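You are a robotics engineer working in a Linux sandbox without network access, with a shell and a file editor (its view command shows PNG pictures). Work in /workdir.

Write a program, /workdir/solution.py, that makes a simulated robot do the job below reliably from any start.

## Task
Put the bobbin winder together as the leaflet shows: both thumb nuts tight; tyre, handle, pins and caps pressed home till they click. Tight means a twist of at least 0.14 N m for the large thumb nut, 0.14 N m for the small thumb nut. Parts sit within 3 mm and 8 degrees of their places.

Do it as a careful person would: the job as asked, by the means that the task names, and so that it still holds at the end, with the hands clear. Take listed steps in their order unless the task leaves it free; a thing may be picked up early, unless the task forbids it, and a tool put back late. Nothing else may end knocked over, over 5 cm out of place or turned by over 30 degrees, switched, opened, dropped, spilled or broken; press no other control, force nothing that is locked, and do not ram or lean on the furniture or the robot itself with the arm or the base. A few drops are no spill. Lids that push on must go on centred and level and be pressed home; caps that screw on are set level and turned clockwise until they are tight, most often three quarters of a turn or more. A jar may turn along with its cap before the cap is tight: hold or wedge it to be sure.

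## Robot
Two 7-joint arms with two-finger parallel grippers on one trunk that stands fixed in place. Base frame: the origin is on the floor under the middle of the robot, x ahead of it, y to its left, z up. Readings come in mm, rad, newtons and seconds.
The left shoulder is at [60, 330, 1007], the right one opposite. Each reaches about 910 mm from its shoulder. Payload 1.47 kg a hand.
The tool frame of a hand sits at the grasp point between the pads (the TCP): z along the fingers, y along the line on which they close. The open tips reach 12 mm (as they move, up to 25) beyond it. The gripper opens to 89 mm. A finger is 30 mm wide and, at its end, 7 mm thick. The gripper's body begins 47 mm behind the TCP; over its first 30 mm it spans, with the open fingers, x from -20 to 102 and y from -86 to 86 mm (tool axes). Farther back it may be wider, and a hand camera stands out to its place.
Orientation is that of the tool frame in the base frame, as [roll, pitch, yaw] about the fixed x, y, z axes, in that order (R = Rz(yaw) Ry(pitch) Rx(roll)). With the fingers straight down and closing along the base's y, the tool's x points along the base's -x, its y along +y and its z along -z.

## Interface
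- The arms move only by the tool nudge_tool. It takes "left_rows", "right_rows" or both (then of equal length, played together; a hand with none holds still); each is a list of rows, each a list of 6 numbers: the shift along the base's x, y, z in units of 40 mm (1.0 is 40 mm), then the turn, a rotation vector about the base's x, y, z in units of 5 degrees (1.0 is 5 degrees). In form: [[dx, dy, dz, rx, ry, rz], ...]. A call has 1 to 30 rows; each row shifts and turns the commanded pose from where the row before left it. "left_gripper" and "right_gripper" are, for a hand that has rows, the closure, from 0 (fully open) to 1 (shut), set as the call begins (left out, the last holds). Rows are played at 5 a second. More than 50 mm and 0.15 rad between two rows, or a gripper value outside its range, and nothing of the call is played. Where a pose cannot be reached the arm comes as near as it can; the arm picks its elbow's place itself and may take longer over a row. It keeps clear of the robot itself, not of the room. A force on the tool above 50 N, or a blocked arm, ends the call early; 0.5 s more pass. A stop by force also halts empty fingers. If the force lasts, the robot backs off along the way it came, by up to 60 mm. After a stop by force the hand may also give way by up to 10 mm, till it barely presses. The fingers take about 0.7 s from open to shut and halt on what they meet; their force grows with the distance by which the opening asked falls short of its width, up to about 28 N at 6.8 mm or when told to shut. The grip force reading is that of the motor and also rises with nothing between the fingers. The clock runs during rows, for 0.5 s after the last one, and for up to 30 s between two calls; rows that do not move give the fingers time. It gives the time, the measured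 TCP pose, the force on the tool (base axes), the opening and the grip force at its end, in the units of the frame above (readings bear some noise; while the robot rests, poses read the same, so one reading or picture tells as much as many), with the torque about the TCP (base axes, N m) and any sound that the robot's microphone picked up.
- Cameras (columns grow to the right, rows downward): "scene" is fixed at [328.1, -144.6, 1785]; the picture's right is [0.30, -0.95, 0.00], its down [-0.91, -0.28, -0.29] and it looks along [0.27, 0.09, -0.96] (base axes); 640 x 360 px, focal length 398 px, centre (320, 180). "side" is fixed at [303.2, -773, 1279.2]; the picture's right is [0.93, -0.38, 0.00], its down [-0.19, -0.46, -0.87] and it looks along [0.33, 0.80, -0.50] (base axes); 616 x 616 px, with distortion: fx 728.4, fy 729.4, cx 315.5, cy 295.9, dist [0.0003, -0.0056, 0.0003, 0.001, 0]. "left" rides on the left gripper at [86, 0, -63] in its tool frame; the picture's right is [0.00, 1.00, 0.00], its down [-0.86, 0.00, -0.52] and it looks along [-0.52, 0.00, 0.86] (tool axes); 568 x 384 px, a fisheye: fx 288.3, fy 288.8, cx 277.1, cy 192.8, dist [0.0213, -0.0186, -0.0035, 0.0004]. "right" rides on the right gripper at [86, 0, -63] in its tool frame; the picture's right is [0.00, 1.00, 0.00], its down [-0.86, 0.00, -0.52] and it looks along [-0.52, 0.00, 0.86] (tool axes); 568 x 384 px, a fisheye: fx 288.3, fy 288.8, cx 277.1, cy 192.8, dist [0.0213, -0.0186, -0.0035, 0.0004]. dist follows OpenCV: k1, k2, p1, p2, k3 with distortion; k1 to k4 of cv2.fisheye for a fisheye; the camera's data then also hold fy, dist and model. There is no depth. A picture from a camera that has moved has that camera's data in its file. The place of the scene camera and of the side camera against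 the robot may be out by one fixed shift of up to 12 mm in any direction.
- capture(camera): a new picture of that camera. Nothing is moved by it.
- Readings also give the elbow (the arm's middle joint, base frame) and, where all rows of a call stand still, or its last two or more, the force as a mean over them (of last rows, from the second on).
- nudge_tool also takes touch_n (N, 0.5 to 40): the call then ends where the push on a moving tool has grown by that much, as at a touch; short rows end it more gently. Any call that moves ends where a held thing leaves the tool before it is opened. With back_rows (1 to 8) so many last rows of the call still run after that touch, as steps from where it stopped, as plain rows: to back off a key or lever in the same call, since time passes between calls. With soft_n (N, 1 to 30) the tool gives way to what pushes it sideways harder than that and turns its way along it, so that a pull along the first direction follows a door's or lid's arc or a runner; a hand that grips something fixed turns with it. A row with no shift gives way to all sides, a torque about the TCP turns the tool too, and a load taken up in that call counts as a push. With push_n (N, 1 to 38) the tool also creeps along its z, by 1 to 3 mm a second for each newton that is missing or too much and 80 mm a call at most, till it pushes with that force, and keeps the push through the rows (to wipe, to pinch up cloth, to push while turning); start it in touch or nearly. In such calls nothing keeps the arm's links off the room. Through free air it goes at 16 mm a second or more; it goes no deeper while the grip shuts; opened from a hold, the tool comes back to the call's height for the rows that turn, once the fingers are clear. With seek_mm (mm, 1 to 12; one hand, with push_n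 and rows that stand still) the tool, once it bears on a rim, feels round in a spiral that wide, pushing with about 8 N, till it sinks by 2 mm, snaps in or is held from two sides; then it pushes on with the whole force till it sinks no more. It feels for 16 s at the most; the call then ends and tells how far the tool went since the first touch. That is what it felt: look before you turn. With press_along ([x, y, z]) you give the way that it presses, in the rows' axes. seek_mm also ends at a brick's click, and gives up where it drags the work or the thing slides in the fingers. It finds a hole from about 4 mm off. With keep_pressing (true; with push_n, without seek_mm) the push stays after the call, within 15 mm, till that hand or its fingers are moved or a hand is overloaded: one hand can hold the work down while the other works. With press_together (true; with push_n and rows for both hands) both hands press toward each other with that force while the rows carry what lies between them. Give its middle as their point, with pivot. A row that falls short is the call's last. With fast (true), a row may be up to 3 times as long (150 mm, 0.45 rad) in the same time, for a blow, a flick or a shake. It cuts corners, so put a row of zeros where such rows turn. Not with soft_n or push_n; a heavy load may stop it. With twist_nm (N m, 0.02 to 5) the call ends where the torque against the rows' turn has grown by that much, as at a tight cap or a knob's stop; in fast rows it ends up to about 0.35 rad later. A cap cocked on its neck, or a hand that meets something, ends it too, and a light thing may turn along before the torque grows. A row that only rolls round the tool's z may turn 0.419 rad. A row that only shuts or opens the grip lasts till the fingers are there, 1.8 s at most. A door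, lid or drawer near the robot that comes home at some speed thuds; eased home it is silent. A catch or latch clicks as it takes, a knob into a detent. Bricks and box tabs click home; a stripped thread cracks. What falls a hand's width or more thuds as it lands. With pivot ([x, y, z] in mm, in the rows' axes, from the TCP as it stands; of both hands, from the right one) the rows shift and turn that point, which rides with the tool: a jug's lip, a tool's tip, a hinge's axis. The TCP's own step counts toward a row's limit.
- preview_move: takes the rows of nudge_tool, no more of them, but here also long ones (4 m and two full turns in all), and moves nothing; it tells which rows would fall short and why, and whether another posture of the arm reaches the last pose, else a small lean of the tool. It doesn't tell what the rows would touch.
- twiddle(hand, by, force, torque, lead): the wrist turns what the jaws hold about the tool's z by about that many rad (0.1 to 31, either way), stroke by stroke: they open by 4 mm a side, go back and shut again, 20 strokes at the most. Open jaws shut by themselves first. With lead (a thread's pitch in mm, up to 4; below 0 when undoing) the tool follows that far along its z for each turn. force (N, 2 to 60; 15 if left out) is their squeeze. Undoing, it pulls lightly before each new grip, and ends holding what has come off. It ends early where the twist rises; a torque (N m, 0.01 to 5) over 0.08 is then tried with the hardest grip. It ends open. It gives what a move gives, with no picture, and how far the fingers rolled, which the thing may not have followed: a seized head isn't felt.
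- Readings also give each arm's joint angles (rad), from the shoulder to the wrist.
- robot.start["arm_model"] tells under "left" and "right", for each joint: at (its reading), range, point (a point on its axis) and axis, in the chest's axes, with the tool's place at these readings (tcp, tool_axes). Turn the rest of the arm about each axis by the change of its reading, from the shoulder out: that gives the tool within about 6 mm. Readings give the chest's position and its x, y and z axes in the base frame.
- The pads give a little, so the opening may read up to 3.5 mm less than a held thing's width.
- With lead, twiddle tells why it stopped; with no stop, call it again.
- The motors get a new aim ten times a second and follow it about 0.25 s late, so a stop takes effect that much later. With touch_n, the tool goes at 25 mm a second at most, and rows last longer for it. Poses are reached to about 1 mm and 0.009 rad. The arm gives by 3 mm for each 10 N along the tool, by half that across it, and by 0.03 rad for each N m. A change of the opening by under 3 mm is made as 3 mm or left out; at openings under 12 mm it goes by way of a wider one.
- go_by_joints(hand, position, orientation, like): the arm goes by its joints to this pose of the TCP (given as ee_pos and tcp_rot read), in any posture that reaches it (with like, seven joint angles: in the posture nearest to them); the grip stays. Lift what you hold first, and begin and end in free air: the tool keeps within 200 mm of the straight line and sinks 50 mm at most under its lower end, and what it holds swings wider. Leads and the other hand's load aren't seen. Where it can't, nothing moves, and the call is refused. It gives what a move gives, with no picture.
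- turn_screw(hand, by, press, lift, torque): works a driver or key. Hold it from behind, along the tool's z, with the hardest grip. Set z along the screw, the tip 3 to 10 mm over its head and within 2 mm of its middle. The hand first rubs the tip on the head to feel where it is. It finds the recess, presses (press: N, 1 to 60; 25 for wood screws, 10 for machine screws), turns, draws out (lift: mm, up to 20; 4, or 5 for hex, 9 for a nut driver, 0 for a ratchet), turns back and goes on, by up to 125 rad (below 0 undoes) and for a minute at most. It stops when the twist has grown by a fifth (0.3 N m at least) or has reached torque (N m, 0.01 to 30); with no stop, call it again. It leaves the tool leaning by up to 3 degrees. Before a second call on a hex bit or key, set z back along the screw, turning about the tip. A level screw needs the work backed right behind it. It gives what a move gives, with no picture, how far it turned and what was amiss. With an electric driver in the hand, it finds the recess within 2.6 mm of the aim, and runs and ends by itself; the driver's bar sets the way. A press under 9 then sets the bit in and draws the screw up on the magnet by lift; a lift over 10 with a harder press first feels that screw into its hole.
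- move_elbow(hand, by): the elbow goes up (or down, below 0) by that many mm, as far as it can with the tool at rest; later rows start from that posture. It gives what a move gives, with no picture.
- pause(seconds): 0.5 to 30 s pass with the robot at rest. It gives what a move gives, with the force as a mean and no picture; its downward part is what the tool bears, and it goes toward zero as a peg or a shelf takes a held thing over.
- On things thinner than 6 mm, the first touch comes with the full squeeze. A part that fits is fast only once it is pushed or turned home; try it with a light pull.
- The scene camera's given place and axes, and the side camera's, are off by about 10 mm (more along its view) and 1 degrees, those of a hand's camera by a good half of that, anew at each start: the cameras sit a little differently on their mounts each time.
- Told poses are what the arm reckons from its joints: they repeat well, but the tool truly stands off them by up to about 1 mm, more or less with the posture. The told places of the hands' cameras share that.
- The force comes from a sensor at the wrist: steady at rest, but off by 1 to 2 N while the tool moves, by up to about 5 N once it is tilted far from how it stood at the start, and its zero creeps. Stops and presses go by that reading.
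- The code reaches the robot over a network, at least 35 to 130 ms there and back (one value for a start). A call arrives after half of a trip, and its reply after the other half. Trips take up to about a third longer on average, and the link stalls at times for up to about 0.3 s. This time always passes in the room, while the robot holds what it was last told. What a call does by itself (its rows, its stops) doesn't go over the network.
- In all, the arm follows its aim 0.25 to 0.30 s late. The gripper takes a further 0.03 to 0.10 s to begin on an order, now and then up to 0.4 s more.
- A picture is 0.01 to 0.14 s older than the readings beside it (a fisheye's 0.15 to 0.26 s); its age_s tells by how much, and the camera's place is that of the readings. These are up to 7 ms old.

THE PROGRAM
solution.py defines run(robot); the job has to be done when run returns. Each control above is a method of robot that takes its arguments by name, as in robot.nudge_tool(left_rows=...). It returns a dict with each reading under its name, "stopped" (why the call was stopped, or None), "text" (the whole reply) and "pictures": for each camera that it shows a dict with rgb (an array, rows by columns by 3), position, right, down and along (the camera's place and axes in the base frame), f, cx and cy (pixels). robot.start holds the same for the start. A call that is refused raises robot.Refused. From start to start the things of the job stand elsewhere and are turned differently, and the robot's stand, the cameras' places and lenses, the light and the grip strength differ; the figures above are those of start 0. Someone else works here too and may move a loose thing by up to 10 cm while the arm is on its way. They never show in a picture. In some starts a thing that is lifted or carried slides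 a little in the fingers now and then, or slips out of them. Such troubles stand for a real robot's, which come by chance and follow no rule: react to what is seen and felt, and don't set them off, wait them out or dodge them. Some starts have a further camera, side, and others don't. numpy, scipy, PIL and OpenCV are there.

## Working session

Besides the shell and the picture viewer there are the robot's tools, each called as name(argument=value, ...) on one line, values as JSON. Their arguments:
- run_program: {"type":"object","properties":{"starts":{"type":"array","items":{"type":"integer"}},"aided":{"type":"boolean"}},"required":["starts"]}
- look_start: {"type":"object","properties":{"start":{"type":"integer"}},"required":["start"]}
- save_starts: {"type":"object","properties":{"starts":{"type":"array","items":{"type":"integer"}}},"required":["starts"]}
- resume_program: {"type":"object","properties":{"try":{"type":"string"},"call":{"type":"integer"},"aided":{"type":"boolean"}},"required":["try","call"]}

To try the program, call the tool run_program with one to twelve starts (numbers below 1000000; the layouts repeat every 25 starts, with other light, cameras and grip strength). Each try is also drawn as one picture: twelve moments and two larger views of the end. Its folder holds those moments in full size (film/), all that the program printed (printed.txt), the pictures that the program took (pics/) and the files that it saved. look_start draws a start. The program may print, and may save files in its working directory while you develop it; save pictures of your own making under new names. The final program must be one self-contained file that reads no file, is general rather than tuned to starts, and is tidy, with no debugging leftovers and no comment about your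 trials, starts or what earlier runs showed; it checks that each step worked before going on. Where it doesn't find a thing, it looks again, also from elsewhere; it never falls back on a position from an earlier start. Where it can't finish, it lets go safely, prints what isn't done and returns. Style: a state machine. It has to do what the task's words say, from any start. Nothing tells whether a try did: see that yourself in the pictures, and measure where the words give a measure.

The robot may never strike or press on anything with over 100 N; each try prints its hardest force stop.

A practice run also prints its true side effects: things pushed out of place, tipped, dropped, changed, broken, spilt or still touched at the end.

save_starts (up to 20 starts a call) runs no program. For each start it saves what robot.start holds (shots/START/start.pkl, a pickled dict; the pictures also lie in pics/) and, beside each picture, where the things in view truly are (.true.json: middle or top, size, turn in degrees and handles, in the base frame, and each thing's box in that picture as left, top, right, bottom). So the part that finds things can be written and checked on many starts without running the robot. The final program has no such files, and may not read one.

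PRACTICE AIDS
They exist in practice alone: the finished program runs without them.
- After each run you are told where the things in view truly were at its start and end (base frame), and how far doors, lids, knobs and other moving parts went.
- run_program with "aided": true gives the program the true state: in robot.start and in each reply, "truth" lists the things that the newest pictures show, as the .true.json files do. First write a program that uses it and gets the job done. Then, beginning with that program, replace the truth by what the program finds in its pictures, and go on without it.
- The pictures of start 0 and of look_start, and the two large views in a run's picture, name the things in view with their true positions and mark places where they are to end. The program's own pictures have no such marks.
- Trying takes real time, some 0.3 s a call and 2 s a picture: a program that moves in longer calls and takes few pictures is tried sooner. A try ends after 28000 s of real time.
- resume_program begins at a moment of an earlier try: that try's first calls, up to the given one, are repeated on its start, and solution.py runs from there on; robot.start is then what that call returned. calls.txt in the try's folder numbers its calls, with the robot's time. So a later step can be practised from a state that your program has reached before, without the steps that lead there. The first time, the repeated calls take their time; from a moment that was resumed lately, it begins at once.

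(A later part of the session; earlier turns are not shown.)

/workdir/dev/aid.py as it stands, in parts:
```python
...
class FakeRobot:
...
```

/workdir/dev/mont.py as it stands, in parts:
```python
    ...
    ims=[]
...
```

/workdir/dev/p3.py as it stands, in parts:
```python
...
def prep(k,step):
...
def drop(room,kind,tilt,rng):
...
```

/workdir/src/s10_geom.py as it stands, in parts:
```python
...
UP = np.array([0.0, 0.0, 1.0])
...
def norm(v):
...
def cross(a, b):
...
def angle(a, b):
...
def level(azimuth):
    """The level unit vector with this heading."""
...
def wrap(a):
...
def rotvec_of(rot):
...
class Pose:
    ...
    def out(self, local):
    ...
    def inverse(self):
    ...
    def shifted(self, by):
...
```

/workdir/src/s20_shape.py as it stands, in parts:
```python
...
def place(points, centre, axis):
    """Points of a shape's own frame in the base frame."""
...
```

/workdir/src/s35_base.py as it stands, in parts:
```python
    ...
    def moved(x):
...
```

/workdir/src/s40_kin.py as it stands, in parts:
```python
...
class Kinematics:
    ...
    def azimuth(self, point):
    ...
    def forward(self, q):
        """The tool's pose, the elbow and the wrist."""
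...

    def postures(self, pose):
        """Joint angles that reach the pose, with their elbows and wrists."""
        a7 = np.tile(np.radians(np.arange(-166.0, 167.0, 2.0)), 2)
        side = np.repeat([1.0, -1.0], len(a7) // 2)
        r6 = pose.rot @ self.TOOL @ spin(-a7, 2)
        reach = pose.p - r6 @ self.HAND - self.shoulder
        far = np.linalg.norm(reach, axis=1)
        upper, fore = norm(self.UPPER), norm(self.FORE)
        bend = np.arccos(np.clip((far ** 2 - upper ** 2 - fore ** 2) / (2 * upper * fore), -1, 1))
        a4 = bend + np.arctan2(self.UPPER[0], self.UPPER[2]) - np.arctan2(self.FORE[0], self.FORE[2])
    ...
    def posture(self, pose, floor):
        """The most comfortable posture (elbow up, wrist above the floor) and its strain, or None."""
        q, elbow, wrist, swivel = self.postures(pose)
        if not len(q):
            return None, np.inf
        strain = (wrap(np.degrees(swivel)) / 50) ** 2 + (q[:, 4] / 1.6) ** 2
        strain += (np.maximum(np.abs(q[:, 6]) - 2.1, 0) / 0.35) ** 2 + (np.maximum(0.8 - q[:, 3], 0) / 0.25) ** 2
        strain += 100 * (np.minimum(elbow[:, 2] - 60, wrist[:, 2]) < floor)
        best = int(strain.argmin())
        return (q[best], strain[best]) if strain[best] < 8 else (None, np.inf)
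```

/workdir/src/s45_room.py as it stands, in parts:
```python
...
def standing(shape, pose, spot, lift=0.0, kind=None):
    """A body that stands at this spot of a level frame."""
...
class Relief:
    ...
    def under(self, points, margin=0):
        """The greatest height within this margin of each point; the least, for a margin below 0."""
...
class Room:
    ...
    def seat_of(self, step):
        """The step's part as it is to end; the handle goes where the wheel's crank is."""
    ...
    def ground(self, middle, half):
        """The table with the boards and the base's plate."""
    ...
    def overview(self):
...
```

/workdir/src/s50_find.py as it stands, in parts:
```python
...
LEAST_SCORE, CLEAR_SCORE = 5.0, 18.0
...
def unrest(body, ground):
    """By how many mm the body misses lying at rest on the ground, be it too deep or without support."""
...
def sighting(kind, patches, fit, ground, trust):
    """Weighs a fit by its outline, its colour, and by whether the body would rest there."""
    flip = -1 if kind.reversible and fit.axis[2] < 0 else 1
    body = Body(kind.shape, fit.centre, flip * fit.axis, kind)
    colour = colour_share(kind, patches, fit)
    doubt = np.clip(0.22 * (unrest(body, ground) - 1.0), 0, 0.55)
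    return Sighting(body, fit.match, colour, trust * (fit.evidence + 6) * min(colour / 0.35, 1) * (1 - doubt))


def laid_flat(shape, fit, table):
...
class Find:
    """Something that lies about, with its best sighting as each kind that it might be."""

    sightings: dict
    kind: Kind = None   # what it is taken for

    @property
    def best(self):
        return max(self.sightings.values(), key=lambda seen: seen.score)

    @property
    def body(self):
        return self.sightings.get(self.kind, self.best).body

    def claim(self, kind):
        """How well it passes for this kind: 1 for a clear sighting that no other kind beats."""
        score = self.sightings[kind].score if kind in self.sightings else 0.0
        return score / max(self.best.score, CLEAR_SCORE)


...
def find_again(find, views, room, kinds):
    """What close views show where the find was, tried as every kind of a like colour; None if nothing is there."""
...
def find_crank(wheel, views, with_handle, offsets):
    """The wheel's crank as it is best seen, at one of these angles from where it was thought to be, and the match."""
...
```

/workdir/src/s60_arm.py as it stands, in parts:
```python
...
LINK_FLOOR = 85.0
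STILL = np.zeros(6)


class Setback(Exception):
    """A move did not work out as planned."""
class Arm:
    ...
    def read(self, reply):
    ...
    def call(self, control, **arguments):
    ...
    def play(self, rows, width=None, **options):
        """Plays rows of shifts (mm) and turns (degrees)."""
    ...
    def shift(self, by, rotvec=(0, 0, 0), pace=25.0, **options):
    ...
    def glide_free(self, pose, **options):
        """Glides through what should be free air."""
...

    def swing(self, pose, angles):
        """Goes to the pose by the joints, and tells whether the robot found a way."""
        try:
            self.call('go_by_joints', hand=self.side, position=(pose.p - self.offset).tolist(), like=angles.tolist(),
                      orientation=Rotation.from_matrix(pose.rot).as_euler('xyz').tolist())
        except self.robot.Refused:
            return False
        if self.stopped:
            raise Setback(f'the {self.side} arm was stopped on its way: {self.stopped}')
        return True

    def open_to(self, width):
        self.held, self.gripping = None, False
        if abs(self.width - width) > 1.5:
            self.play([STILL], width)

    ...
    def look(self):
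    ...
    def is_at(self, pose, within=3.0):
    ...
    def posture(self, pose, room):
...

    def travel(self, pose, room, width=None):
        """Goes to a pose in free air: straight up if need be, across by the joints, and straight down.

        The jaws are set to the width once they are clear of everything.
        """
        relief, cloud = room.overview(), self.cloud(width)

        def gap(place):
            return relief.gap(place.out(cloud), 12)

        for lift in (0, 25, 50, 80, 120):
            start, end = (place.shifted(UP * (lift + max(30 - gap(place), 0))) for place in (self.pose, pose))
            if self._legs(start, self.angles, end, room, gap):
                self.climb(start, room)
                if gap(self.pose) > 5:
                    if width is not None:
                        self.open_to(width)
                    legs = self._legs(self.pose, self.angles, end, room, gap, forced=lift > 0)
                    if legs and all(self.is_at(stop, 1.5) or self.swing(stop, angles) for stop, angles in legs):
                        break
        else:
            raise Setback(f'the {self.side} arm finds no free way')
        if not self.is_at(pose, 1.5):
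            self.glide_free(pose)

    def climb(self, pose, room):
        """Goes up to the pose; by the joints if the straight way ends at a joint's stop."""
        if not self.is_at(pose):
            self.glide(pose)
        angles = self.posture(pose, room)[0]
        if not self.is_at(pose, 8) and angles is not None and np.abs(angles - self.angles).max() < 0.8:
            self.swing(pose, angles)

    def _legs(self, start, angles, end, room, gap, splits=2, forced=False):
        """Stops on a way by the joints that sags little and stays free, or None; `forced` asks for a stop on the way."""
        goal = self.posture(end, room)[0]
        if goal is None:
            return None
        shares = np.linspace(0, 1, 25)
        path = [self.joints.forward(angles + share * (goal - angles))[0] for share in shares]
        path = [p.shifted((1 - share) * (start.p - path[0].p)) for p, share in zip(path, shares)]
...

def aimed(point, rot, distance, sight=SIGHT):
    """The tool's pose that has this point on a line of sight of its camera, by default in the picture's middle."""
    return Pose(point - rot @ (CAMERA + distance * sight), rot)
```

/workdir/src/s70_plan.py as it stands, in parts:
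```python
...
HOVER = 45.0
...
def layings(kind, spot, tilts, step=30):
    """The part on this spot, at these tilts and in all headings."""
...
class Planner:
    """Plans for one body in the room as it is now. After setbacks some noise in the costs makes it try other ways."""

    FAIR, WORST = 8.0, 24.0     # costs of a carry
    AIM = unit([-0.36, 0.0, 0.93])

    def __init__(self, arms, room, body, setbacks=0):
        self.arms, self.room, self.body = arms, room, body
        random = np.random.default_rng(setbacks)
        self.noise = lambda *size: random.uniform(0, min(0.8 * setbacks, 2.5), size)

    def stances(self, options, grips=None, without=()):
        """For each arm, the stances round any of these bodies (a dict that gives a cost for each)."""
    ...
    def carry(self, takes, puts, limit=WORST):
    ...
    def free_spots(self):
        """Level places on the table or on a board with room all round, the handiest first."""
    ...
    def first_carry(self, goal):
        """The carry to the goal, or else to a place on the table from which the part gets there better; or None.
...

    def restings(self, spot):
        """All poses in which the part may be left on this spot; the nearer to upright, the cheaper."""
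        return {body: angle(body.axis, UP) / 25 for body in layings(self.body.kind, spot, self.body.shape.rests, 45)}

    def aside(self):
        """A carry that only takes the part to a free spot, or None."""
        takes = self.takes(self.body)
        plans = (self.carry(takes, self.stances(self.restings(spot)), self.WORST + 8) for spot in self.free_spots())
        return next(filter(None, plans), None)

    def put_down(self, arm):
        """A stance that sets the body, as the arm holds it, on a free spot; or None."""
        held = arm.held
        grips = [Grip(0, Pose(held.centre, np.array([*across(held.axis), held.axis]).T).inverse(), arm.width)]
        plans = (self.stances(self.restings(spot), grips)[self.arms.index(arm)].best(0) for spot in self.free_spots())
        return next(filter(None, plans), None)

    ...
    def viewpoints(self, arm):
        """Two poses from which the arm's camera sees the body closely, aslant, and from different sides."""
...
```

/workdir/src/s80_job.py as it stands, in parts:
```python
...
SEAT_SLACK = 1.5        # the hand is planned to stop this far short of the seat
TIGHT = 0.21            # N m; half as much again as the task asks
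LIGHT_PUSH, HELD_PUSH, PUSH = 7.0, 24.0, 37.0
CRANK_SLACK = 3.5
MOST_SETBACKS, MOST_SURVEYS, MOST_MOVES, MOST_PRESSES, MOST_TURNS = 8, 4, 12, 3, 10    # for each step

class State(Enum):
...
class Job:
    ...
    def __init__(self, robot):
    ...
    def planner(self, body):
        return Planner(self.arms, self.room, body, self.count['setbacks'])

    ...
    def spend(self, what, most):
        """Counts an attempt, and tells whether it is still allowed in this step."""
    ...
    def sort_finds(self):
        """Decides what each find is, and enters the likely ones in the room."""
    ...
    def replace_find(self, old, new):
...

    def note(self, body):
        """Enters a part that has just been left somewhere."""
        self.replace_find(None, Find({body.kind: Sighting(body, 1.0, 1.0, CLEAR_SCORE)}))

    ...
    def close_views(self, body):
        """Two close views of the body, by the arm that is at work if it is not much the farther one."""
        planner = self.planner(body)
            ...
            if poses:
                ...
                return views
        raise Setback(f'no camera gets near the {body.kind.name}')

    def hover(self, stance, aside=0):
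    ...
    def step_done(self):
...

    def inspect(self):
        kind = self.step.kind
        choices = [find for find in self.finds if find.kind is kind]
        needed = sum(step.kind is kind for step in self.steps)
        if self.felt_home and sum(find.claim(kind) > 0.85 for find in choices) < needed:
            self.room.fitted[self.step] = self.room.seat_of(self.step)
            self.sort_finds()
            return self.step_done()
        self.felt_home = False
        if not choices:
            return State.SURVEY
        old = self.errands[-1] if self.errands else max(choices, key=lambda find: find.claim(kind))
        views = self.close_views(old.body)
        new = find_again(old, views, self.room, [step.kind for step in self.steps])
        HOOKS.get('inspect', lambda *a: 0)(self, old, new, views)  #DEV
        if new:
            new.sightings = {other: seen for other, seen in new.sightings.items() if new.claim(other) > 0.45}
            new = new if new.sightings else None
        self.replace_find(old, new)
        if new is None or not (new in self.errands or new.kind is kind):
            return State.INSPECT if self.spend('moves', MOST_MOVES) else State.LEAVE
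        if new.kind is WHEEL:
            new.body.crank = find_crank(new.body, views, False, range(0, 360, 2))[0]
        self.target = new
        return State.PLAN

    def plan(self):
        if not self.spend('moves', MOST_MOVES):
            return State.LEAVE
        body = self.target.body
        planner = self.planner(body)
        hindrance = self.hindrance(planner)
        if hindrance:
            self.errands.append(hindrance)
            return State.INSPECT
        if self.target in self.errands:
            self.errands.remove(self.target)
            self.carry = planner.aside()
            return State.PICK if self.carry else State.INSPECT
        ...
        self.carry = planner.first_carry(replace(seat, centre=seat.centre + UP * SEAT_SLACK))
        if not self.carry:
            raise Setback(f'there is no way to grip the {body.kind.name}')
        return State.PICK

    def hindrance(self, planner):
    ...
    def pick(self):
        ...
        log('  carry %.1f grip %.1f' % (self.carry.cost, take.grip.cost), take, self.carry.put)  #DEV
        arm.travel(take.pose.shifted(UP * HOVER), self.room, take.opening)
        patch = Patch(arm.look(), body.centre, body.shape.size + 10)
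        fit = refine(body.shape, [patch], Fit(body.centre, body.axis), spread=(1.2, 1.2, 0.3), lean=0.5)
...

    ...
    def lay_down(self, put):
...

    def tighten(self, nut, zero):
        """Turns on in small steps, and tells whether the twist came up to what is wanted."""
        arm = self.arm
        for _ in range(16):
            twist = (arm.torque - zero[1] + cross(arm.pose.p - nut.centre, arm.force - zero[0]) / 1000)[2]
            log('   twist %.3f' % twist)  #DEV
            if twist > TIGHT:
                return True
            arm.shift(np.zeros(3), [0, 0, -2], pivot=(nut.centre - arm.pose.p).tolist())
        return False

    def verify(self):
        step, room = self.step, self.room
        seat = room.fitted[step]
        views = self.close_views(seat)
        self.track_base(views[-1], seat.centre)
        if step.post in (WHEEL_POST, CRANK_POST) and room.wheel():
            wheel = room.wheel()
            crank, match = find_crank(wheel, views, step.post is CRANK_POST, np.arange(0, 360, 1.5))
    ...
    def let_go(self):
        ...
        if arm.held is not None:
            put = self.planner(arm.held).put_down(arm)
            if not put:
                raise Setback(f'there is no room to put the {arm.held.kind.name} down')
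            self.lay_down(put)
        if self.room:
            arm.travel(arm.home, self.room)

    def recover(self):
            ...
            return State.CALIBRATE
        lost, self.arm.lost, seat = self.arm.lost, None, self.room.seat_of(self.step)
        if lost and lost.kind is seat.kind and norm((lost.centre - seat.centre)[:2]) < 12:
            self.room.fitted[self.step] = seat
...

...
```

```bash
cd /workdir; grep -c TURN_WHEEL runs/02[46]*/out.txt | tr '\n' ' '; grep -h "^TURN_WHEEL" runs/02[46]*/out.txt | awk '{print $3,$4}' | sort | uniq -c; grep -n "BASE_HALF\|LINE_HALF\|BASE_THICK" src/s35_base.py | head -4; python - <<'EOF'
p='src/s60_arm.py'; s=open(p).read()
a=s.index('    def swing(self'); b=s.index('    def open_to(self')
s=s[:a]+'''    def swing(self, pose, angles):
        """Goes to the pose by the joints; if the robot declines, by rows along the same way."""
        try:
            self.call('go_by_joints', hand=self.side, position=(pose.p - self.offset).tolist(), like=angles.tolist(),
                      orientation=Rotation.from_matrix(pose.rot).as_euler('xyz').tolist())
        except self.robot.Refused:
            way = self.joints.way(self.pose, self.angles, angles, 61)
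            rows = [np.r_[b.p - a.p, rotvec_of(b.rot @ a.rot.T)] for a, b in zip(way, way[1:])]
            self.play(rows[:30])
            if self.is_at(way[30], 15):
                self.play(rows[30:])
        if self.stopped or not self.is_at(pose, 15):
            raise Setback(f'the {self.side} arm was stopped on its way: {self.stopped}')

'''+s[b:]
a=s.index('    def travel(self'); b=s.index('def aimed(')
s=s[:a]+'''    def travel(self, pose, room, width=None):
        """Goes to a pose in free air: straight up if need be, across by the joints, and straight down.

        The jaws are set to the width once they are clear of everything.
        """
        relief, cloud, origin = room.overview(), self.cloud(width), self.pose

        def gap(place):
            return relief.gap(place.out(cloud), 12)

        for rise, fall in LIFTS:
            start, end = (place.shifted(UP * (lift + max(30 - gap(place), 0))) for place, lift in ((origin, rise), (pose, fall)))
            if self._legs(start, self.angles, end, room, gap):
                self.climb(start, room)
                legs = gap(self.pose) > 5 and self._legs(self.pose, self.angles, end, room, gap)
                if legs:
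                    break
        else:
            raise Setback(f'the {self.side} arm finds no free way')
        if width is not None:
            self.open_to(width)
        for stop, angles in legs:
            if not self.is_at(stop, 1.5):
                self.swing(stop, angles)
        if not self.is_at(pose, 1.5):
            self.glide_free(pose)

    def climb(self, pose, room):
        """Goes up to the pose; by the joints if the straight way ends at a joint's stop."""
        if not self.is_at(pose):
            self.glide(pose)
        angles = self.posture(pose, room)[0]
        if not self.is_at(pose, 8) and angles is not None and np.abs(angles - self.angles).max() < 0.8:
            self.swing(pose, angles)

    def _legs(self, start, angles, end, room, gap, splits=2):
        """Stops on a way by the joints that sags little and stays free, or None."""
        goal = self.posture(end, room)[0]
        if goal is None:
            return None
        way = self.joints.way(start, angles, goal, 25)
        sag = min(start.p[2], end.p[2]) - min(place.p[2] for place in way)
        stray = np.linalg.norm([place.p for place in way] - np.linspace(start.p, end.p, len(way)), axis=1).max()
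        if sag < 35 and stray < 150 and min(map(gap, way)) > min(20, gap(start) - 1):
            return [(end, goal)]
        middle = Pose(np.r_[(start.p[:2] + end.p[:2] + 2 * way[12].p[:2]) / 4, max(start.p[2], end.p[2]) + 10], way[12].rot)
        for inward in (0, 50) if splits else ():
            stop = middle.shifted(-inward * level(self.joints.azimuth(middle.p)))
            stop = stop.shifted(UP * max(30 - gap(stop), 0))
            first = self._legs(start, angles, stop, room, gap, splits - 1)
            second = first and self._legs(stop, first[-1][1], end, room, gap, splits - 1)
            if second:
                return first + second
        return None


'''+s[b:]
s=s.replace('''STILL = np.zeros(6)
''','''STILL = np.zeros(6)
LIFTS = ((0, 0), (25, 25), (25, 0), (0, 25), (50, 50), (50, 0), (0, 50), (80, 80), (120, 120))   # at each end of a way
''')
open(p,'w').write(s)
p='src/s40_kin.py'; s=open(p).read()
old='''    def postures(self, pose):
'''
new='''    def way(self, start, angles, goal, count):
        """The poses that the tool passes from the start while the joints go evenly from these angles to the goal."""
        poses = [self.forward(q)[0] for q in np.linspace(angles, goal, count)]
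        return [pose.shifted(share * (start.p - poses[0].p)) for pose, share in zip(poses, np.linspace(1, 0, count))]

    def postures(self, pose):
'''
s=s.replace(old,new)
old="strain = (wrap(np.degrees(swivel)) / 50) ** 2 + (q[:, 4] / 1.6) ** 2\n"
new="strain = (wrap(np.degrees(swivel)) / 50) ** 2 + (q[:, 2] / 1.8) ** 2 + (q[:, 4] / 1.6) ** 2\n"
assert old in s; s=s.replace(old,new); open(p,'w').write(s)
EOF
cat > dev/t15.py <<'EOF'
# offline travel coverage
from p3 import *
rng=np.random.default_rng(int(sys.argv[1])); N=int(sys.argv[2])
class Sim(Arm):
    def glide(s,pose,**o):
        q=s.joints.postures(pose)[0]
        if len(q): s.angles=q[np.abs(q-s.angles).sum(1).argmin()]; s.pose=pose; s.top=max(s.top,pose.p[2])
    def swing(s,pose,angles):
        way=s.joints.way(s.pose,s.angles,angles,25); s.top=max(s.top,max(w.p[2] for w in way)); s.minx=min(s.minx,min(w.p[0] for w in way)); s.pose,s.angles=pose,angles; s.n+=1
    def open_to(s,w): s.width=w
res=[];car=[]
def go(arm,pose,room,w,what):
    arm.n=0; z0=max(arm.pose.p[2],pose.p[2]); x0=min(arm.pose.p[0],pose.p[0]); arm.top=z0; arm.minx=x0; q0=arm.angles; t=time.time()
    try: arm.travel(pose,room,w); ok=1
    except Setback as e: ok=0; print('FAIL',what,arm.side,arm.pose.p,q0,'->',pose.p,arm.posture(pose,room)[0],flush=True); arm.pose=pose; arm.angles=arm.posture(pose,room)[0] if arm.posture(pose,room)[0] is not None else q0
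    res.append((ok,arm.n,arm.top-z0,time.time()-t))
    if what=='carry': car.append((arm.top-room.table,arm.minx-room.front,x0-arm.minx))
for i in range(N):
    step=LEAFLET[rng.integers(len(LEAFLET))]; k=int(rng.integers(12)); room=prep(k,step); arms=[Sim(FakeRobot(k),s) for s in ('left','right')]
    for a in arms: a.pose=a.home; a.angles=a.posture(a.home,room)[0]; a.stopped=None
    b=drop(room,step.kind,rng.choice([t for t in step.kind.shape.rests if t<135]),rng); room.loose.append(b); P=Planner(arms,room,b)
    goal=standing(step.kind.shape,room.base,step.post,step.seat+1.5,step.kind); c=P.first_carry(goal)
    if not c: continue
    arm=c.take.arm
    for p in P.viewpoints(arm): go(arm,p,room,0,'view')
    go(arm,c.take.pose.shifted(UP*HOVER),room,c.take.opening,'hover'); room.loose.remove(b); arm.held=b.moved(c.take.pose.inverse())
    go(arm,c.put.pose.shifted(UP*(max(step.entry-step.seat+12,0) if c.put.body is goal else HOVER)),room,None,'carry'); arm.held=None
    if c.put.body is goal:
        room.fitted[step]=goal; arm.glide(c.put.pose.shifted(UP*HOVER))
        for p in Planner(arms,room,goal).viewpoints(arm): go(arm,p,room,0,'verify')
    go(arm,arm.home,room,None,'home')
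res=np.array(res); print(len(res),'ok',res[:,0].mean(),'legs',np.bincount(res[:,1].astype(int)),'extra height pct',np.percentile(res[:,2],[50,90,99]),'time',np.percentile(res[:,3],[50,99,100]))
car=np.array(car); print('carry top',np.percentile(car[:,0],[10,50,90,100]),'from edge',np.percentile(car[:,1],[0,5,20]),'bow',np.percentile(car[:,2],[50,90,100]))
EOF
cd dev; (timeout 570 python t15.py 0 70 > /tmp/a.txt 2>&1 &) ; timeout 570 python t15.py 1 70 > /tmp/b.txt 2>&1; sleep 15; cat /tmp/a.txt /tmp/b.txt | cut -c1-220
```

```text
runs/024_start0/out.txt:2 runs/024_start1/out.txt:1 runs/024_start2/out.txt:2 runs/024_start3/out.txt:1 runs/026_start10/out.txt:1 runs/026_start11/out.txt:2 runs/026_start4/out.txt:2 runs/026_start5/out.txt:1 runs/026_start6/out.txt:2 runs/026_start7/out.txt:1 runs/026_start8/out.txt:1 runs/026_start9/out.txt:0      16 drive wheel
6:BASE_HALF = np.array([60.0, 120.0])
7:BASE_THICK = 16.0
8:LINE_HALF = np.array([53.8, 113.73])
17:            spots = np.linspace(-1, 1, count)[:, None] * (LINE_HALF[axis] - 9) * along
399 ok 1.0 legs [  0 181 150  56  12] extra height pct [10.   26.5  54.53] time [0.08 0.21 0.23]
carry top [ 83.89 114.75 151.26 190.41] from edge [23.89 48.63 86.32] bow [ 0.    0.   10.33]
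390 ok 1.0 legs [  0 175 143  61  11] extra height pct [10.   32.53 60.72] time [0.08 0.2  0.26]
carry top [ 82.72 126.08 162.11 171.29] from edge [21.53 38.29 78.7 ] bow [0.   0.   3.48]
```

```bash
cd /workdir; python - <<'EOF'
p='src/s70_plan.py'; s=open(p).read()
old=s[s.index('    def restings(self, spot):'):s.index('    def aside(self):')]
new='''    def restings(self, spot, drops=(0,)):
        """All poses in which the part may be left on this spot; the nearer to upright and to the ground, the cheaper."""
        return {replace(body, centre=body.centre + UP * drop): angle(body.axis, UP) / 25 + drop
                for body in layings(self.body.kind, spot, self.body.shape.rests, 45) for drop in drops}

'''
s=s.replace(old,new)
old="plans = (self.stances(self.restings(spot), grips)[self.arms.index(arm)].best(0) for spot in self.free_spots())"
new="plans = (self.stances(self.restings(spot, (0, 2, 5)), grips)[self.arms.index(arm)].best(0)\n                 for spot in self.free_spots())"
assert old in s; s=s.replace(old,new); open(p,'w').write(s)

p='src/s50_find.py'; s=open(p).read()
old='''    doubt = np.clip(0.22 * (unrest(body, ground) - 1.0), 0, 0.55)
'''
new='''    doubt = np.clip(0.22 * (unrest(body, ground) - 1.0), 0, 0.55)
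    if ground.under(body.centre, -7) > ground.floor + BASE_THICK - 1:
        trust *= 0.65   # the lettering on the base passes for many things
'''
assert old in s; s=s.replace(old,new)
old='''    kind: Kind = None   # what it is taken for
'''
new='''    kind: Kind = None   # what it is taken for
    close: bool = False  # whether it has been seen from near by
    trust: float = 1.0  # sinks when it cannot be picked up
'''
assert old in s; s=s.replace(old,new)
old="        return score / max(self.best.score, CLEAR_SCORE)\n"
new="        return self.trust * score / max(self.best.score, CLEAR_SCORE)\n"
assert old in s; s=s.replace(old,new); open(p,'w').write(s)

p='src/s80_job.py'; s=open(p).read()
old=s[s.index('    def inspect(self):'):s.index('    def plan(self):')]
new='''    def inspect(self):
        kind = self.step.kind
        choices = [find for find in self.finds if find.kind is kind]
        needed = sum(step.kind is kind for step in self.steps)
        if self.felt_home and sum(find.claim(kind) > 0.85 for find in choices) < needed:
            self.room.fitted[self.step] = self.room.seat_of(self.step)
            self.sort_finds()
            return self.step_done()
        self.felt_home = False
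        best = max(choices, key=lambda find: find.claim(kind), default=None)
        if best is None or best.trust < 0.3 and self.count['surveys'] < MOST_SURVEYS:
            return State.SURVEY
        self.target = self.look_closely(self.errands[-1] if self.errands else self.rival(best) or best)
        if self.target in self.errands or self.target and self.target.kind is kind and not self.rival(self.target):
            return State.PLAN
        return State.INSPECT if self.spend('looks', MOST_LOOKS) else State.LEAVE

    def rival(self, find):
        """If this find is doubtful even from near by: another one that might be the part, and has had no close look."""
        kind = self.step.kind
        rivals = [other for other in self.finds if not other.close and other.kind is None and other.claim(kind) > 0.25]
        doubtful = find.close and find.claim(kind) < 0.75
        return max(rivals, key=lambda other: other.claim(kind)) if doubtful and rivals else None

    def look_closely(self, old):
        """Replaces the find by what close views show there, which may be nothing."""
        views = self.close_views(old.body)
        new = views and find_again(old, views, self.room, [step.kind for step in self.steps]) or None
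        HOOKS.get('inspect', lambda *a: 0)(self, old, new, views)  #DEV
        if new:
            sightings = {kind: seen for kind, seen in new.sightings.items() if new.claim(kind) > 0.45}
            new = Find(sightings, close=True, trust=old.trust) if sightings else None
        self.replace_find(old, new)
        if new and new.kind is WHEEL:
            new.body.crank = find_crank(new.body, views, False, range(0, 360, 2))[0]
        return new

'''
s=s.replace(old,new)
old='''        if not self.carry:
            raise Setback(f'there is no way to grip the {body.kind.name}')
'''
new='''        if not self.carry:
            self.distrust()
            raise Setback(f'there is no way to grip the {body.kind.name}')
'''
assert old in s; s=s.replace(old,new)
old='''    def note(self, body):
'''
new='''    def distrust(self):
        self.target.trust /= 2
        self.sort_finds()

    def note(self, body):
'''
s=s.replace(old,new)
old='''        arm.travel(take.pose.shifted(UP * HOVER), self.room, take.opening)
        patch = '''
new='''        self.distrust()     # holds only if the part is left where it is
        arm.travel(take.pose.shifted(UP * HOVER), self.room, take.opening)
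        patch = '''
assert old in s; s=s.replace(old,new)
old='''        raise Setback(f'no camera gets near the {body.kind.name}')
'''
new='''        return []
'''
assert old in s; s=s.replace(old,new)
old='''        views = self.close_views(seat)
'''
new='''        views = self.close_views(seat)
        if not views:
            raise Setback(f'no camera gets near the {seat.kind.name}')
'''
assert old in s; s=s.replace(old,new)
old=s[s.index('    def tighten(self'):s.index('    def verify(self):')]
new='''    def tighten(self, nut, zero):
        """Turns on in small steps till the twist is ample or the fingers only slip, and tells whether the nut is tight."""
        arm, twists = self.arm, [0.0]
        for _ in range(16):
            twists.append((arm.torque - zero[1] + cross(arm.pose.p - nut.centre, arm.force - zero[0]) / 1000)[2])
            log('   twist %.3f' % twists[-1])  #DEV
            if np.mean(twists[-2:]) > AMPLE_TWIST:
                return True
            arm.shift(np.zeros(3), [0, 0, -2], pivot=(nut.centre - arm.pose.p).tolist())
        return np.median(twists[-8:]) > LEAST_TWIST

'''
s=s.replace(old,new)
s=s.replace("TIGHT = 0.21            # N m; half as much again as the task asks\n","LEAST_TWIST, AMPLE_TWIST = 0.16, 0.2    # N m\n")
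s=s.replace("MOST_SETBACKS, MOST_SURVEYS, MOST_MOVES, MOST_PRESSES, MOST_TURNS = 8, 4, 12, 3, 10    # for each step","MOST_SETBACKS, MOST_SURVEYS, MOST_LOOKS, MOST_MOVES, MOST_PRESSES, MOST_TURNS = 14, 6, 30, 20, 3, 10    # for each step")
old='''            put = self.planner(arm.held).put_down(arm)
            if not put:
                raise Setback(f'there is no room to put the {arm.held.kind.name} down')
            self.lay_down(put)
'''
new='''            self.lay_down(self.planner(arm.held).put_down(arm) or self.carry.take)
'''
assert old in s; s=s.replace(old,new)
open(p,'w').write(s)
EOF
grep -n "self.body\b" src/s70_plan.py | head -5
```

```text
234:        self.arms, self.room, self.body = arms, room, body
240:        bodies, grips = list(options), grips or grips_of(self.body.kind)
241:        relief = self.room.relief(bodies[0].centre, without=[self.body, *without])
258:        plan = self.carry(self.takes(self.body, without), [None] * len(self.arms))
264:        relief = room.relief(room.base.p - [100, 0, 0], np.array([200, 450]), [self.body])
```

```bash
cd /workdir; python - <<'EOF'
p='src/s80_job.py'; s=open(p).read()
s=s.replace('''            self.distrust()
''','')
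s=s.replace('''        self.distrust()     # holds only if the part is left where it is
''','')
s=s.replace('''    def distrust(self):
        self.target.trust /= 2
        self.sort_finds()

''','')
old='''        lost, self.arm.lost, seat = self.arm.lost, None, self.room.seat_of(self.step)
'''
new='''        if self.target in self.finds:
            self.target.trust /= 2
            self.sort_finds()
        lost, self.arm.lost, seat = self.arm.lost, None, self.room.seat_of(self.step)
        self.count['misses'] += lost is None
'''
assert old in s; s=s.replace(old,new)
s=s.replace("return Planner(self.arms, self.room, body, self.count['setbacks'])","return Planner(self.arms, self.room, body, self.count['misses'])")
s=s.replace("new = views and find_again(old, views, self.room, [step.kind for step in self.steps]) or None","new = find_again(old, views, self.room, [step.kind for step in self.steps])")
open(p,'w').write(s)
p='src/s70_plan.py'; s=open(p).read()
s=s.replace('''After setbacks some noise in the costs makes it try other ways."""''','''After misses some noise in the costs makes it try other ways."""''').replace("def __init__(self, arms, room, body, setbacks=0):","def __init__(self, arms, room, body, misses=0):").replace("default_rng(setbacks)","default_rng(misses)").replace("0.8 * setbacks","0.8 * misses")
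open(p,'w').write(s)
EOF
python - <<'EOF'
import re,glob,numpy as np
# where did slipped parts end up?
for f in sorted(glob.glob('/workdir/runs/02[46]_start*/out.txt')):
    L=open(f).read().split('\n'); last=None
    for i,l in enumerate(L):
        if l.startswith('   seen'): last=l
        m=re.match(r'Setback in (\w+): the (.*) slipped',l)
        if m:
            nxt=next((x for x in L[i:] if x.startswith('   seen '+m.group(2)) and float(re.search(r' m ([\d.]+)',x).group(1))>.33),'')
            g=lambda x: (np.array(re.search(r'\[(.*?)\]',x).group(1).split(),float).round(),re.search(r'tilt \d+',x).group(0)) if x else None
            print(f.split('/')[-2],m.groups(),g(last),'->',g(nxt), re.sub(r' +',' ',L[i-1])[:40])
EOF
```

```text
024_start0 ('FIT', 'spacer') (array([ 837., -165.,  746.]), 'tilt 0') -> (array([723., 452., 758.]), 'tilt 1')  #186 go_by_joints stopped (right hand):
024_start0 ('PICK', 'small thumb nut') (array([605.,  90., 747.]), 'tilt 6') -> (array([572., 102., 748.]), 'tilt 180')  #1121 foot [-131.1 0.5 29.2] F [-0.7 -0
024_start1 ('PICK', 'bobbin spindle') (array([589.,  26., 762.]), 'tilt 0') -> (array([586.,  32., 762.]), 'tilt 0')  #304 foot [-149. 36.4 28.2] F [0.3 0.2 
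024_start1 ('SET_DOWN', 'felt pad') (array([683., 191., 758.]), 'tilt 0') -> (array([607.,  31., 743.]), 'tilt 1')  #1091 foot [-130.6 42. 3.5] F [0.2 0. 0
024_start1 ('FIT', 'spool cap') (array([684., 261., 754.]), 'tilt 0') -> (array([800., 124., 750.]), 'tilt 18')  #1600 go_by_joints stopped (left hand):
024_start2 ('PICK', 'tension disc') (array([604., 248., 759.]), 'tilt 6') -> (array([604., 188., 759.]), 'tilt 1')  #708 foot [-133.8 257.9 11.3] F [-0.3 -
024_start2 ('PICK', 'thread guide') (array([596.,  -7., 747.]), 'tilt 89') -> (array([600.,  -9., 746.]), 'tilt 90')  #1204 foot [-127.2 21.9 35.7] F [-0.3 -
026_start4 ('FIT', 'spacer') (array([ 526., -240.,  744.]), 'tilt 0') -> (array([ 699., -404.,  752.]), 'tilt 0')  #166 go_by_joints stopped (right hand):
026_start4 ('FIT', 'tension spring') (array([532., 228., 746.]), 'tilt 0') -> (array([623., 162., 754.]), 'tilt 0')  #830 go_by_joints stopped (left hand): 
026_start4 ('PICK', 'tension spring') (array([623., 162., 754.]), 'tilt 0') -> (array([688., -10., 762.]), 'tilt 86')  #929 foot [-113.8 172.7 36.6] F [-0.3 0
026_start7 ('FIT', 'spacer') (array([606.,  -9., 745.]), 'tilt 0') -> (array([725., -54., 761.]), 'tilt 0')  #241 go_by_joints stopped (right hand):
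026_start7 ('PICK', 'crank handle') (array([643., -80., 748.]), 'tilt 88') -> (array([646., -74., 748.]), 'tilt 88')  #728 foot [-90.1 -88.9 34.1] F [-0.2 -0
026_start7 ('FIT', 'thread guide') (array([540., 368., 747.]), 'tilt 90') -> (array([536., 368., 747.]), 'tilt 90')  #1247 foot [-189.4 354.9 115.6] F [-0.2
026_start9 ('PICK', 'bobbin spindle') (array([ 540., -156.,  761.]), 'tilt 0') -> (array([ 545., -151.,  761.]), 'tilt 0')  #279 foot [-197.6 -246.5 28.2] F [ 0.8 
026_start9 ('FIT', 'tension spring') (array([643., 518., 746.]), 'tilt 0') -> (array([719., 223., 746.]), 'tilt 0')  #882 go_by_joints stopped (left hand): 
```

```bash
cd /workdir && ls && wc -l src/*.py && cat solution.py && cat dev/harness.py
```

```text
dev
pics
runs
shots
solution.py
src
start0
   120 src/s10_geom.py
   137 src/s20_shape.py
   135 src/s25_parts.py
   245 src/s30_view.py
   172 src/s35_base.py
   104 src/s40_kin.py
   174 src/s45_room.py
   326 src/s50_find.py
   222 src/s60_arm.py
   367 src/s70_plan.py
   620 src/s80_job.py
  2622 total
import sys; sys.path.insert(0,'/workdir/dev')
from harness import *
def run(robot):
    sys.stdout=open('out.txt','w',1)
    class R:
        start=robot.start; Refused=robot.Refused
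        def __getattr__(s,n):
            def f(**a):
                try: r=getattr(robot,n)(**a); print('  ',n,np.round(r['left_joint angles'],2),np.round(r['right_joint angles'],2),r['left_ee_pos'],r['right_ee_pos']); return r
                except robot.Refused as e: print('   REFUSED',np.round(a['position'],1),np.round(a['like'],2),np.round(a['orientation'],2)); raise
            return f
    for k,n in ((9,1290),(6,1097)):
        job,state=load(sorted(glob.glob(rundir(26,k)+'ck/%04d_*.pkl'%n))[0],R()); arm=job.arm; room=job.room
        S,q0=arm.pose,arm.angles; held=arm.held; arm.held=None; print('other',[(a.pose.p,a.angles) for a in job.arms if a is not arm])
        for a in job.arms: a.lost=None; a.swing(a.home,a.joints.posture(a.home,0)[0]); a.open_to(14)
        arm.swing(S.shifted(UP*50),arm.joints.posture(S.shifted(UP*50),0)[0]); arm.swing(S,q0); arm.held=held
        put=job.carry.put; seat=room.seat_of(job.step); top=max(room.relief(seat.centre,80).under(seat.points()).max(),room.base.p[2]+job.step.entry)
        pose=put.pose.shifted(seat.centre-put.body.centre+UP*(top+14-seat.foot[2]))
        try: arm.travel(pose,room)
        except Setback as e: print(e)
        arm.shift(UP*50)
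import sys,os,glob,pickle,time,traceback; sys.path[:0]=['/workdir/src','/workdir/dev']
import s10_geom, s80_job
from s80_job import *
from draw import overlay
from mont import mont
np.set_printoptions(precision=2,suppress=True,linewidth=250,legacy='1.25')
SINGLE={('k',k.name):k for k in KINDS}; SINGLE.update({('s',k.name):k.shape for k in KINDS}); SINGLE.update({('t',i):s for i,s in enumerate(LEAFLET)})
SINGLE.update({('f',i):s for i,s in enumerate([*FIXTURES.values(),PEG,SOCKET,BOSS])})
IDS={id(v):k for k,v in SINGLE.items()}
class Pk(pickle.Pickler):
    def persistent_id(s,o):
        if id(o) in IDS: return IDS[id(o)]
        if isinstance(o,Spy): return ('robot',0)
    def reducer_override(s,o):
        if isinstance(o,View): d=dict(vars(o)); d['rgb']=None; d['mask']=None; return (revive,(d,))
        return NotImplemented
def revive(d):
    v=View.__new__(View); v.__dict__.update(d); f=glob.glob(WHERE[0]+'/../'+v.file+'.png'); v.rgb=cv2.imread(f[0])[...,::-1].copy() if f else None; return v
WHERE=['.']
def dump(o,f): Pk(open(f,'wb')).dump(o)
def load(f,robot=None):
    WHERE[0]=os.path.dirname(os.path.abspath(f))
    u=pickle.Unpickler(open(f,'rb')); u.persistent_load=lambda k:robot if k[0]=='robot' else SINGLE[k]; return u.load()
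def rundir(run,k=None): return glob.glob('/workdir/runs/%03d_start%s/'%(int(run),'*' if k is None else k))[0]
def st_repr(st):
    z=st.pose.rot[:,2]; return '[%s l%.0f to%.0f y%.0f %s o%.0f c%.1f]'%(st.arm.side[0],angle(z,-UP),wrap(heading(z)-st.arm.joints.azimuth(st.pose.p)),np.degrees(np.arcsin(st.pose.rot[2,1])),'top' if st.pose.rot[2,0]>=0 else 'low',st.opening,st.cost)
Stance.__repr__=st_repr
class Spy:
    def __init__(s,robot,n=0): s.robot=robot; s.start=robot.start; s.Refused=robot.Refused; s.n=n; s.job=None; s.clock=0; s.truth={}
    def do(s,name,a):
        try: return getattr(s.robot,name)(**a)
        except s.Refused as e: print('    REFUSED',name,e); raise
    def __getattr__(s,name):
        def call(**a):
            r=s.do(name,a); s.n+=1; s.clock=r.get('clock',s.clock)
            ex=' '.join(l for l in r['text'].split('\n') if l and not l.startswith(('left_','right_','clock','chest','left joints','right joints')))
            ex=re.sub(r'stops so far: \d+ ?','',ex); ex=ex.replace('the force on the tool changed by as much as was asked','TOUCH').split('; the commanded')[0][:200]
            if name=='nudge_tool':
                h='left' if 'left_rows' in a else 'right'; opts={k:v for k,v in a.items() if k in('touch_n','push_n','twist_nm')}
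                if opts or ex or a.get(h+'_gripper')==1 or abs(r[h+'_wrist_force'][2])>4.5:
                    arm=[x for x in s.job.arms if x.side==h][0]; P=Pose(np.array(r[h+'_ee_pos'])+arm.offset,Rotation.from_euler('xyz',r[h+'_tcp_rot']).as_matrix())
                    w=s.job.room.base.into(arm.held.moved(P).foot if arm.held else P.p) if s.job.room else P.p
                    print('    #%d'%s.n,'foot' if arm.held else 'tcp',w.round(1),'F',np.round(r[h+'_wrist_force'],1),'w',r[h+'_gripper_width'],opts or '',ex)
            elif ex and name!='capture': print('    #%d'%s.n,name,ex)
            return r
        return call
def play(robot,frm=None,call=None,until=None,edit=None):
    sys.stdout=open('out.txt','w',1); spy=Spy(robot,call or 0); ims=[]; t0=time.process_time(); os.makedirs('ck',exist_ok=True)
    if frm is None: job,state=Job(spy),State.CALIBRATE
    else:
        job,state=load(sorted(glob.glob(rundir(*frm)+'ck/%04d_*.pkl'%call))[0],spy)
        for a in job.arms: a.read(robot.start); vars(a).setdefault("lost",None)
    spy.job=job
    look=Arm.look
    os.makedirs('v',exist_ok=True)
    def looking(a): v=look(a); v.file='v/%04d'%spy.n; cv2.imwrite(v.file+'.png',v.rgb[...,::-1]); return v
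    Arm.look=looking
    def show_(patch,shape,fit,text,extra=''):
        ims.append(overlay(patch,[(shape,fit)],170,'%d %s %s\n%s'%(spy.n,text,'%.2f'%fit.match if hasattr(fit,'match') else '',extra))); mont(ims,10,'fits.png')
    def state_(job,state):
        print('%s #%d %s t=%.0f cpu=%.0f'%(state.name,spy.n,job.steps[0].kind.name if job.steps else '',spy.clock,time.process_time()-t0))
        if not glob.glob('ck/%04d_*'%spy.n): dump((job,state),'ck/%04d_%s.pkl'%(spy.n,state.name))
        if until and until(job,state): raise SystemExit
    def error_(e):
        if not isinstance(e,Setback): traceback.print_exc(file=sys.stdout); raise SystemExit
    def fs(f): return ' '.join('%s:%.0f'%(k.name.replace(' ','_'),s.score) for k,s in f.sightings.items())
    def survey_(job,views):
        dump((job.room,views),'ck/survey_%04d.pkl'%spy.n)
        for f in job.finds:
            if f.kind or f.best.score>12: print('   find',f.kind and f.kind.name,f.body.centre.round(),'tilt %.0f'%angle(f.body.axis,UP),fs(f))
    def inspect_(job,old,new,views):
        dump((job.room,old,views,job.steps),'ck/inspect_%04d.pkl'%spy.n)
        if new:
            s=new.sightings.get(old.body.kind,new.best); b=s.body; print('   seen',b.kind.name,b.centre.round(1),'moved',(b.centre-old.body.centre).round(1),'tilt %.0f hd %.0f m %.2f c %.2f'%(angle(b.axis,UP),heading(b.axis),s.match,s.colour),fs(new))
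        else: b=old.body; print('   nothing at',b.kind.name,b.centre.round())
        for v in views: show_(Patch(v,b.centre,b.shape.size+10),b.shape,b,'insp',b.kind.name)
    def verify_(job,seat,seen,views):
        dump((job.room,job.step,seat,views),'ck/verify_%04d.pkl'%spy.n)
        for v in views: show_(Patch(v,seat.centre,seat.shape.size+10),seat.shape,seen.body,'ver %.2f'%seen.match,seat.kind.name)
    HOOKS.update(log=print,show=show_,state=state_,error=error_,survey=survey_,inspect=inspect_,verify=verify_)
    if edit: state=edit(job,state) or state
    try: job.run(state)
    except SystemExit: pass
    print('END t=%.0f cpu=%.0f'%(spy.clock,time.process_time()-t0))
```

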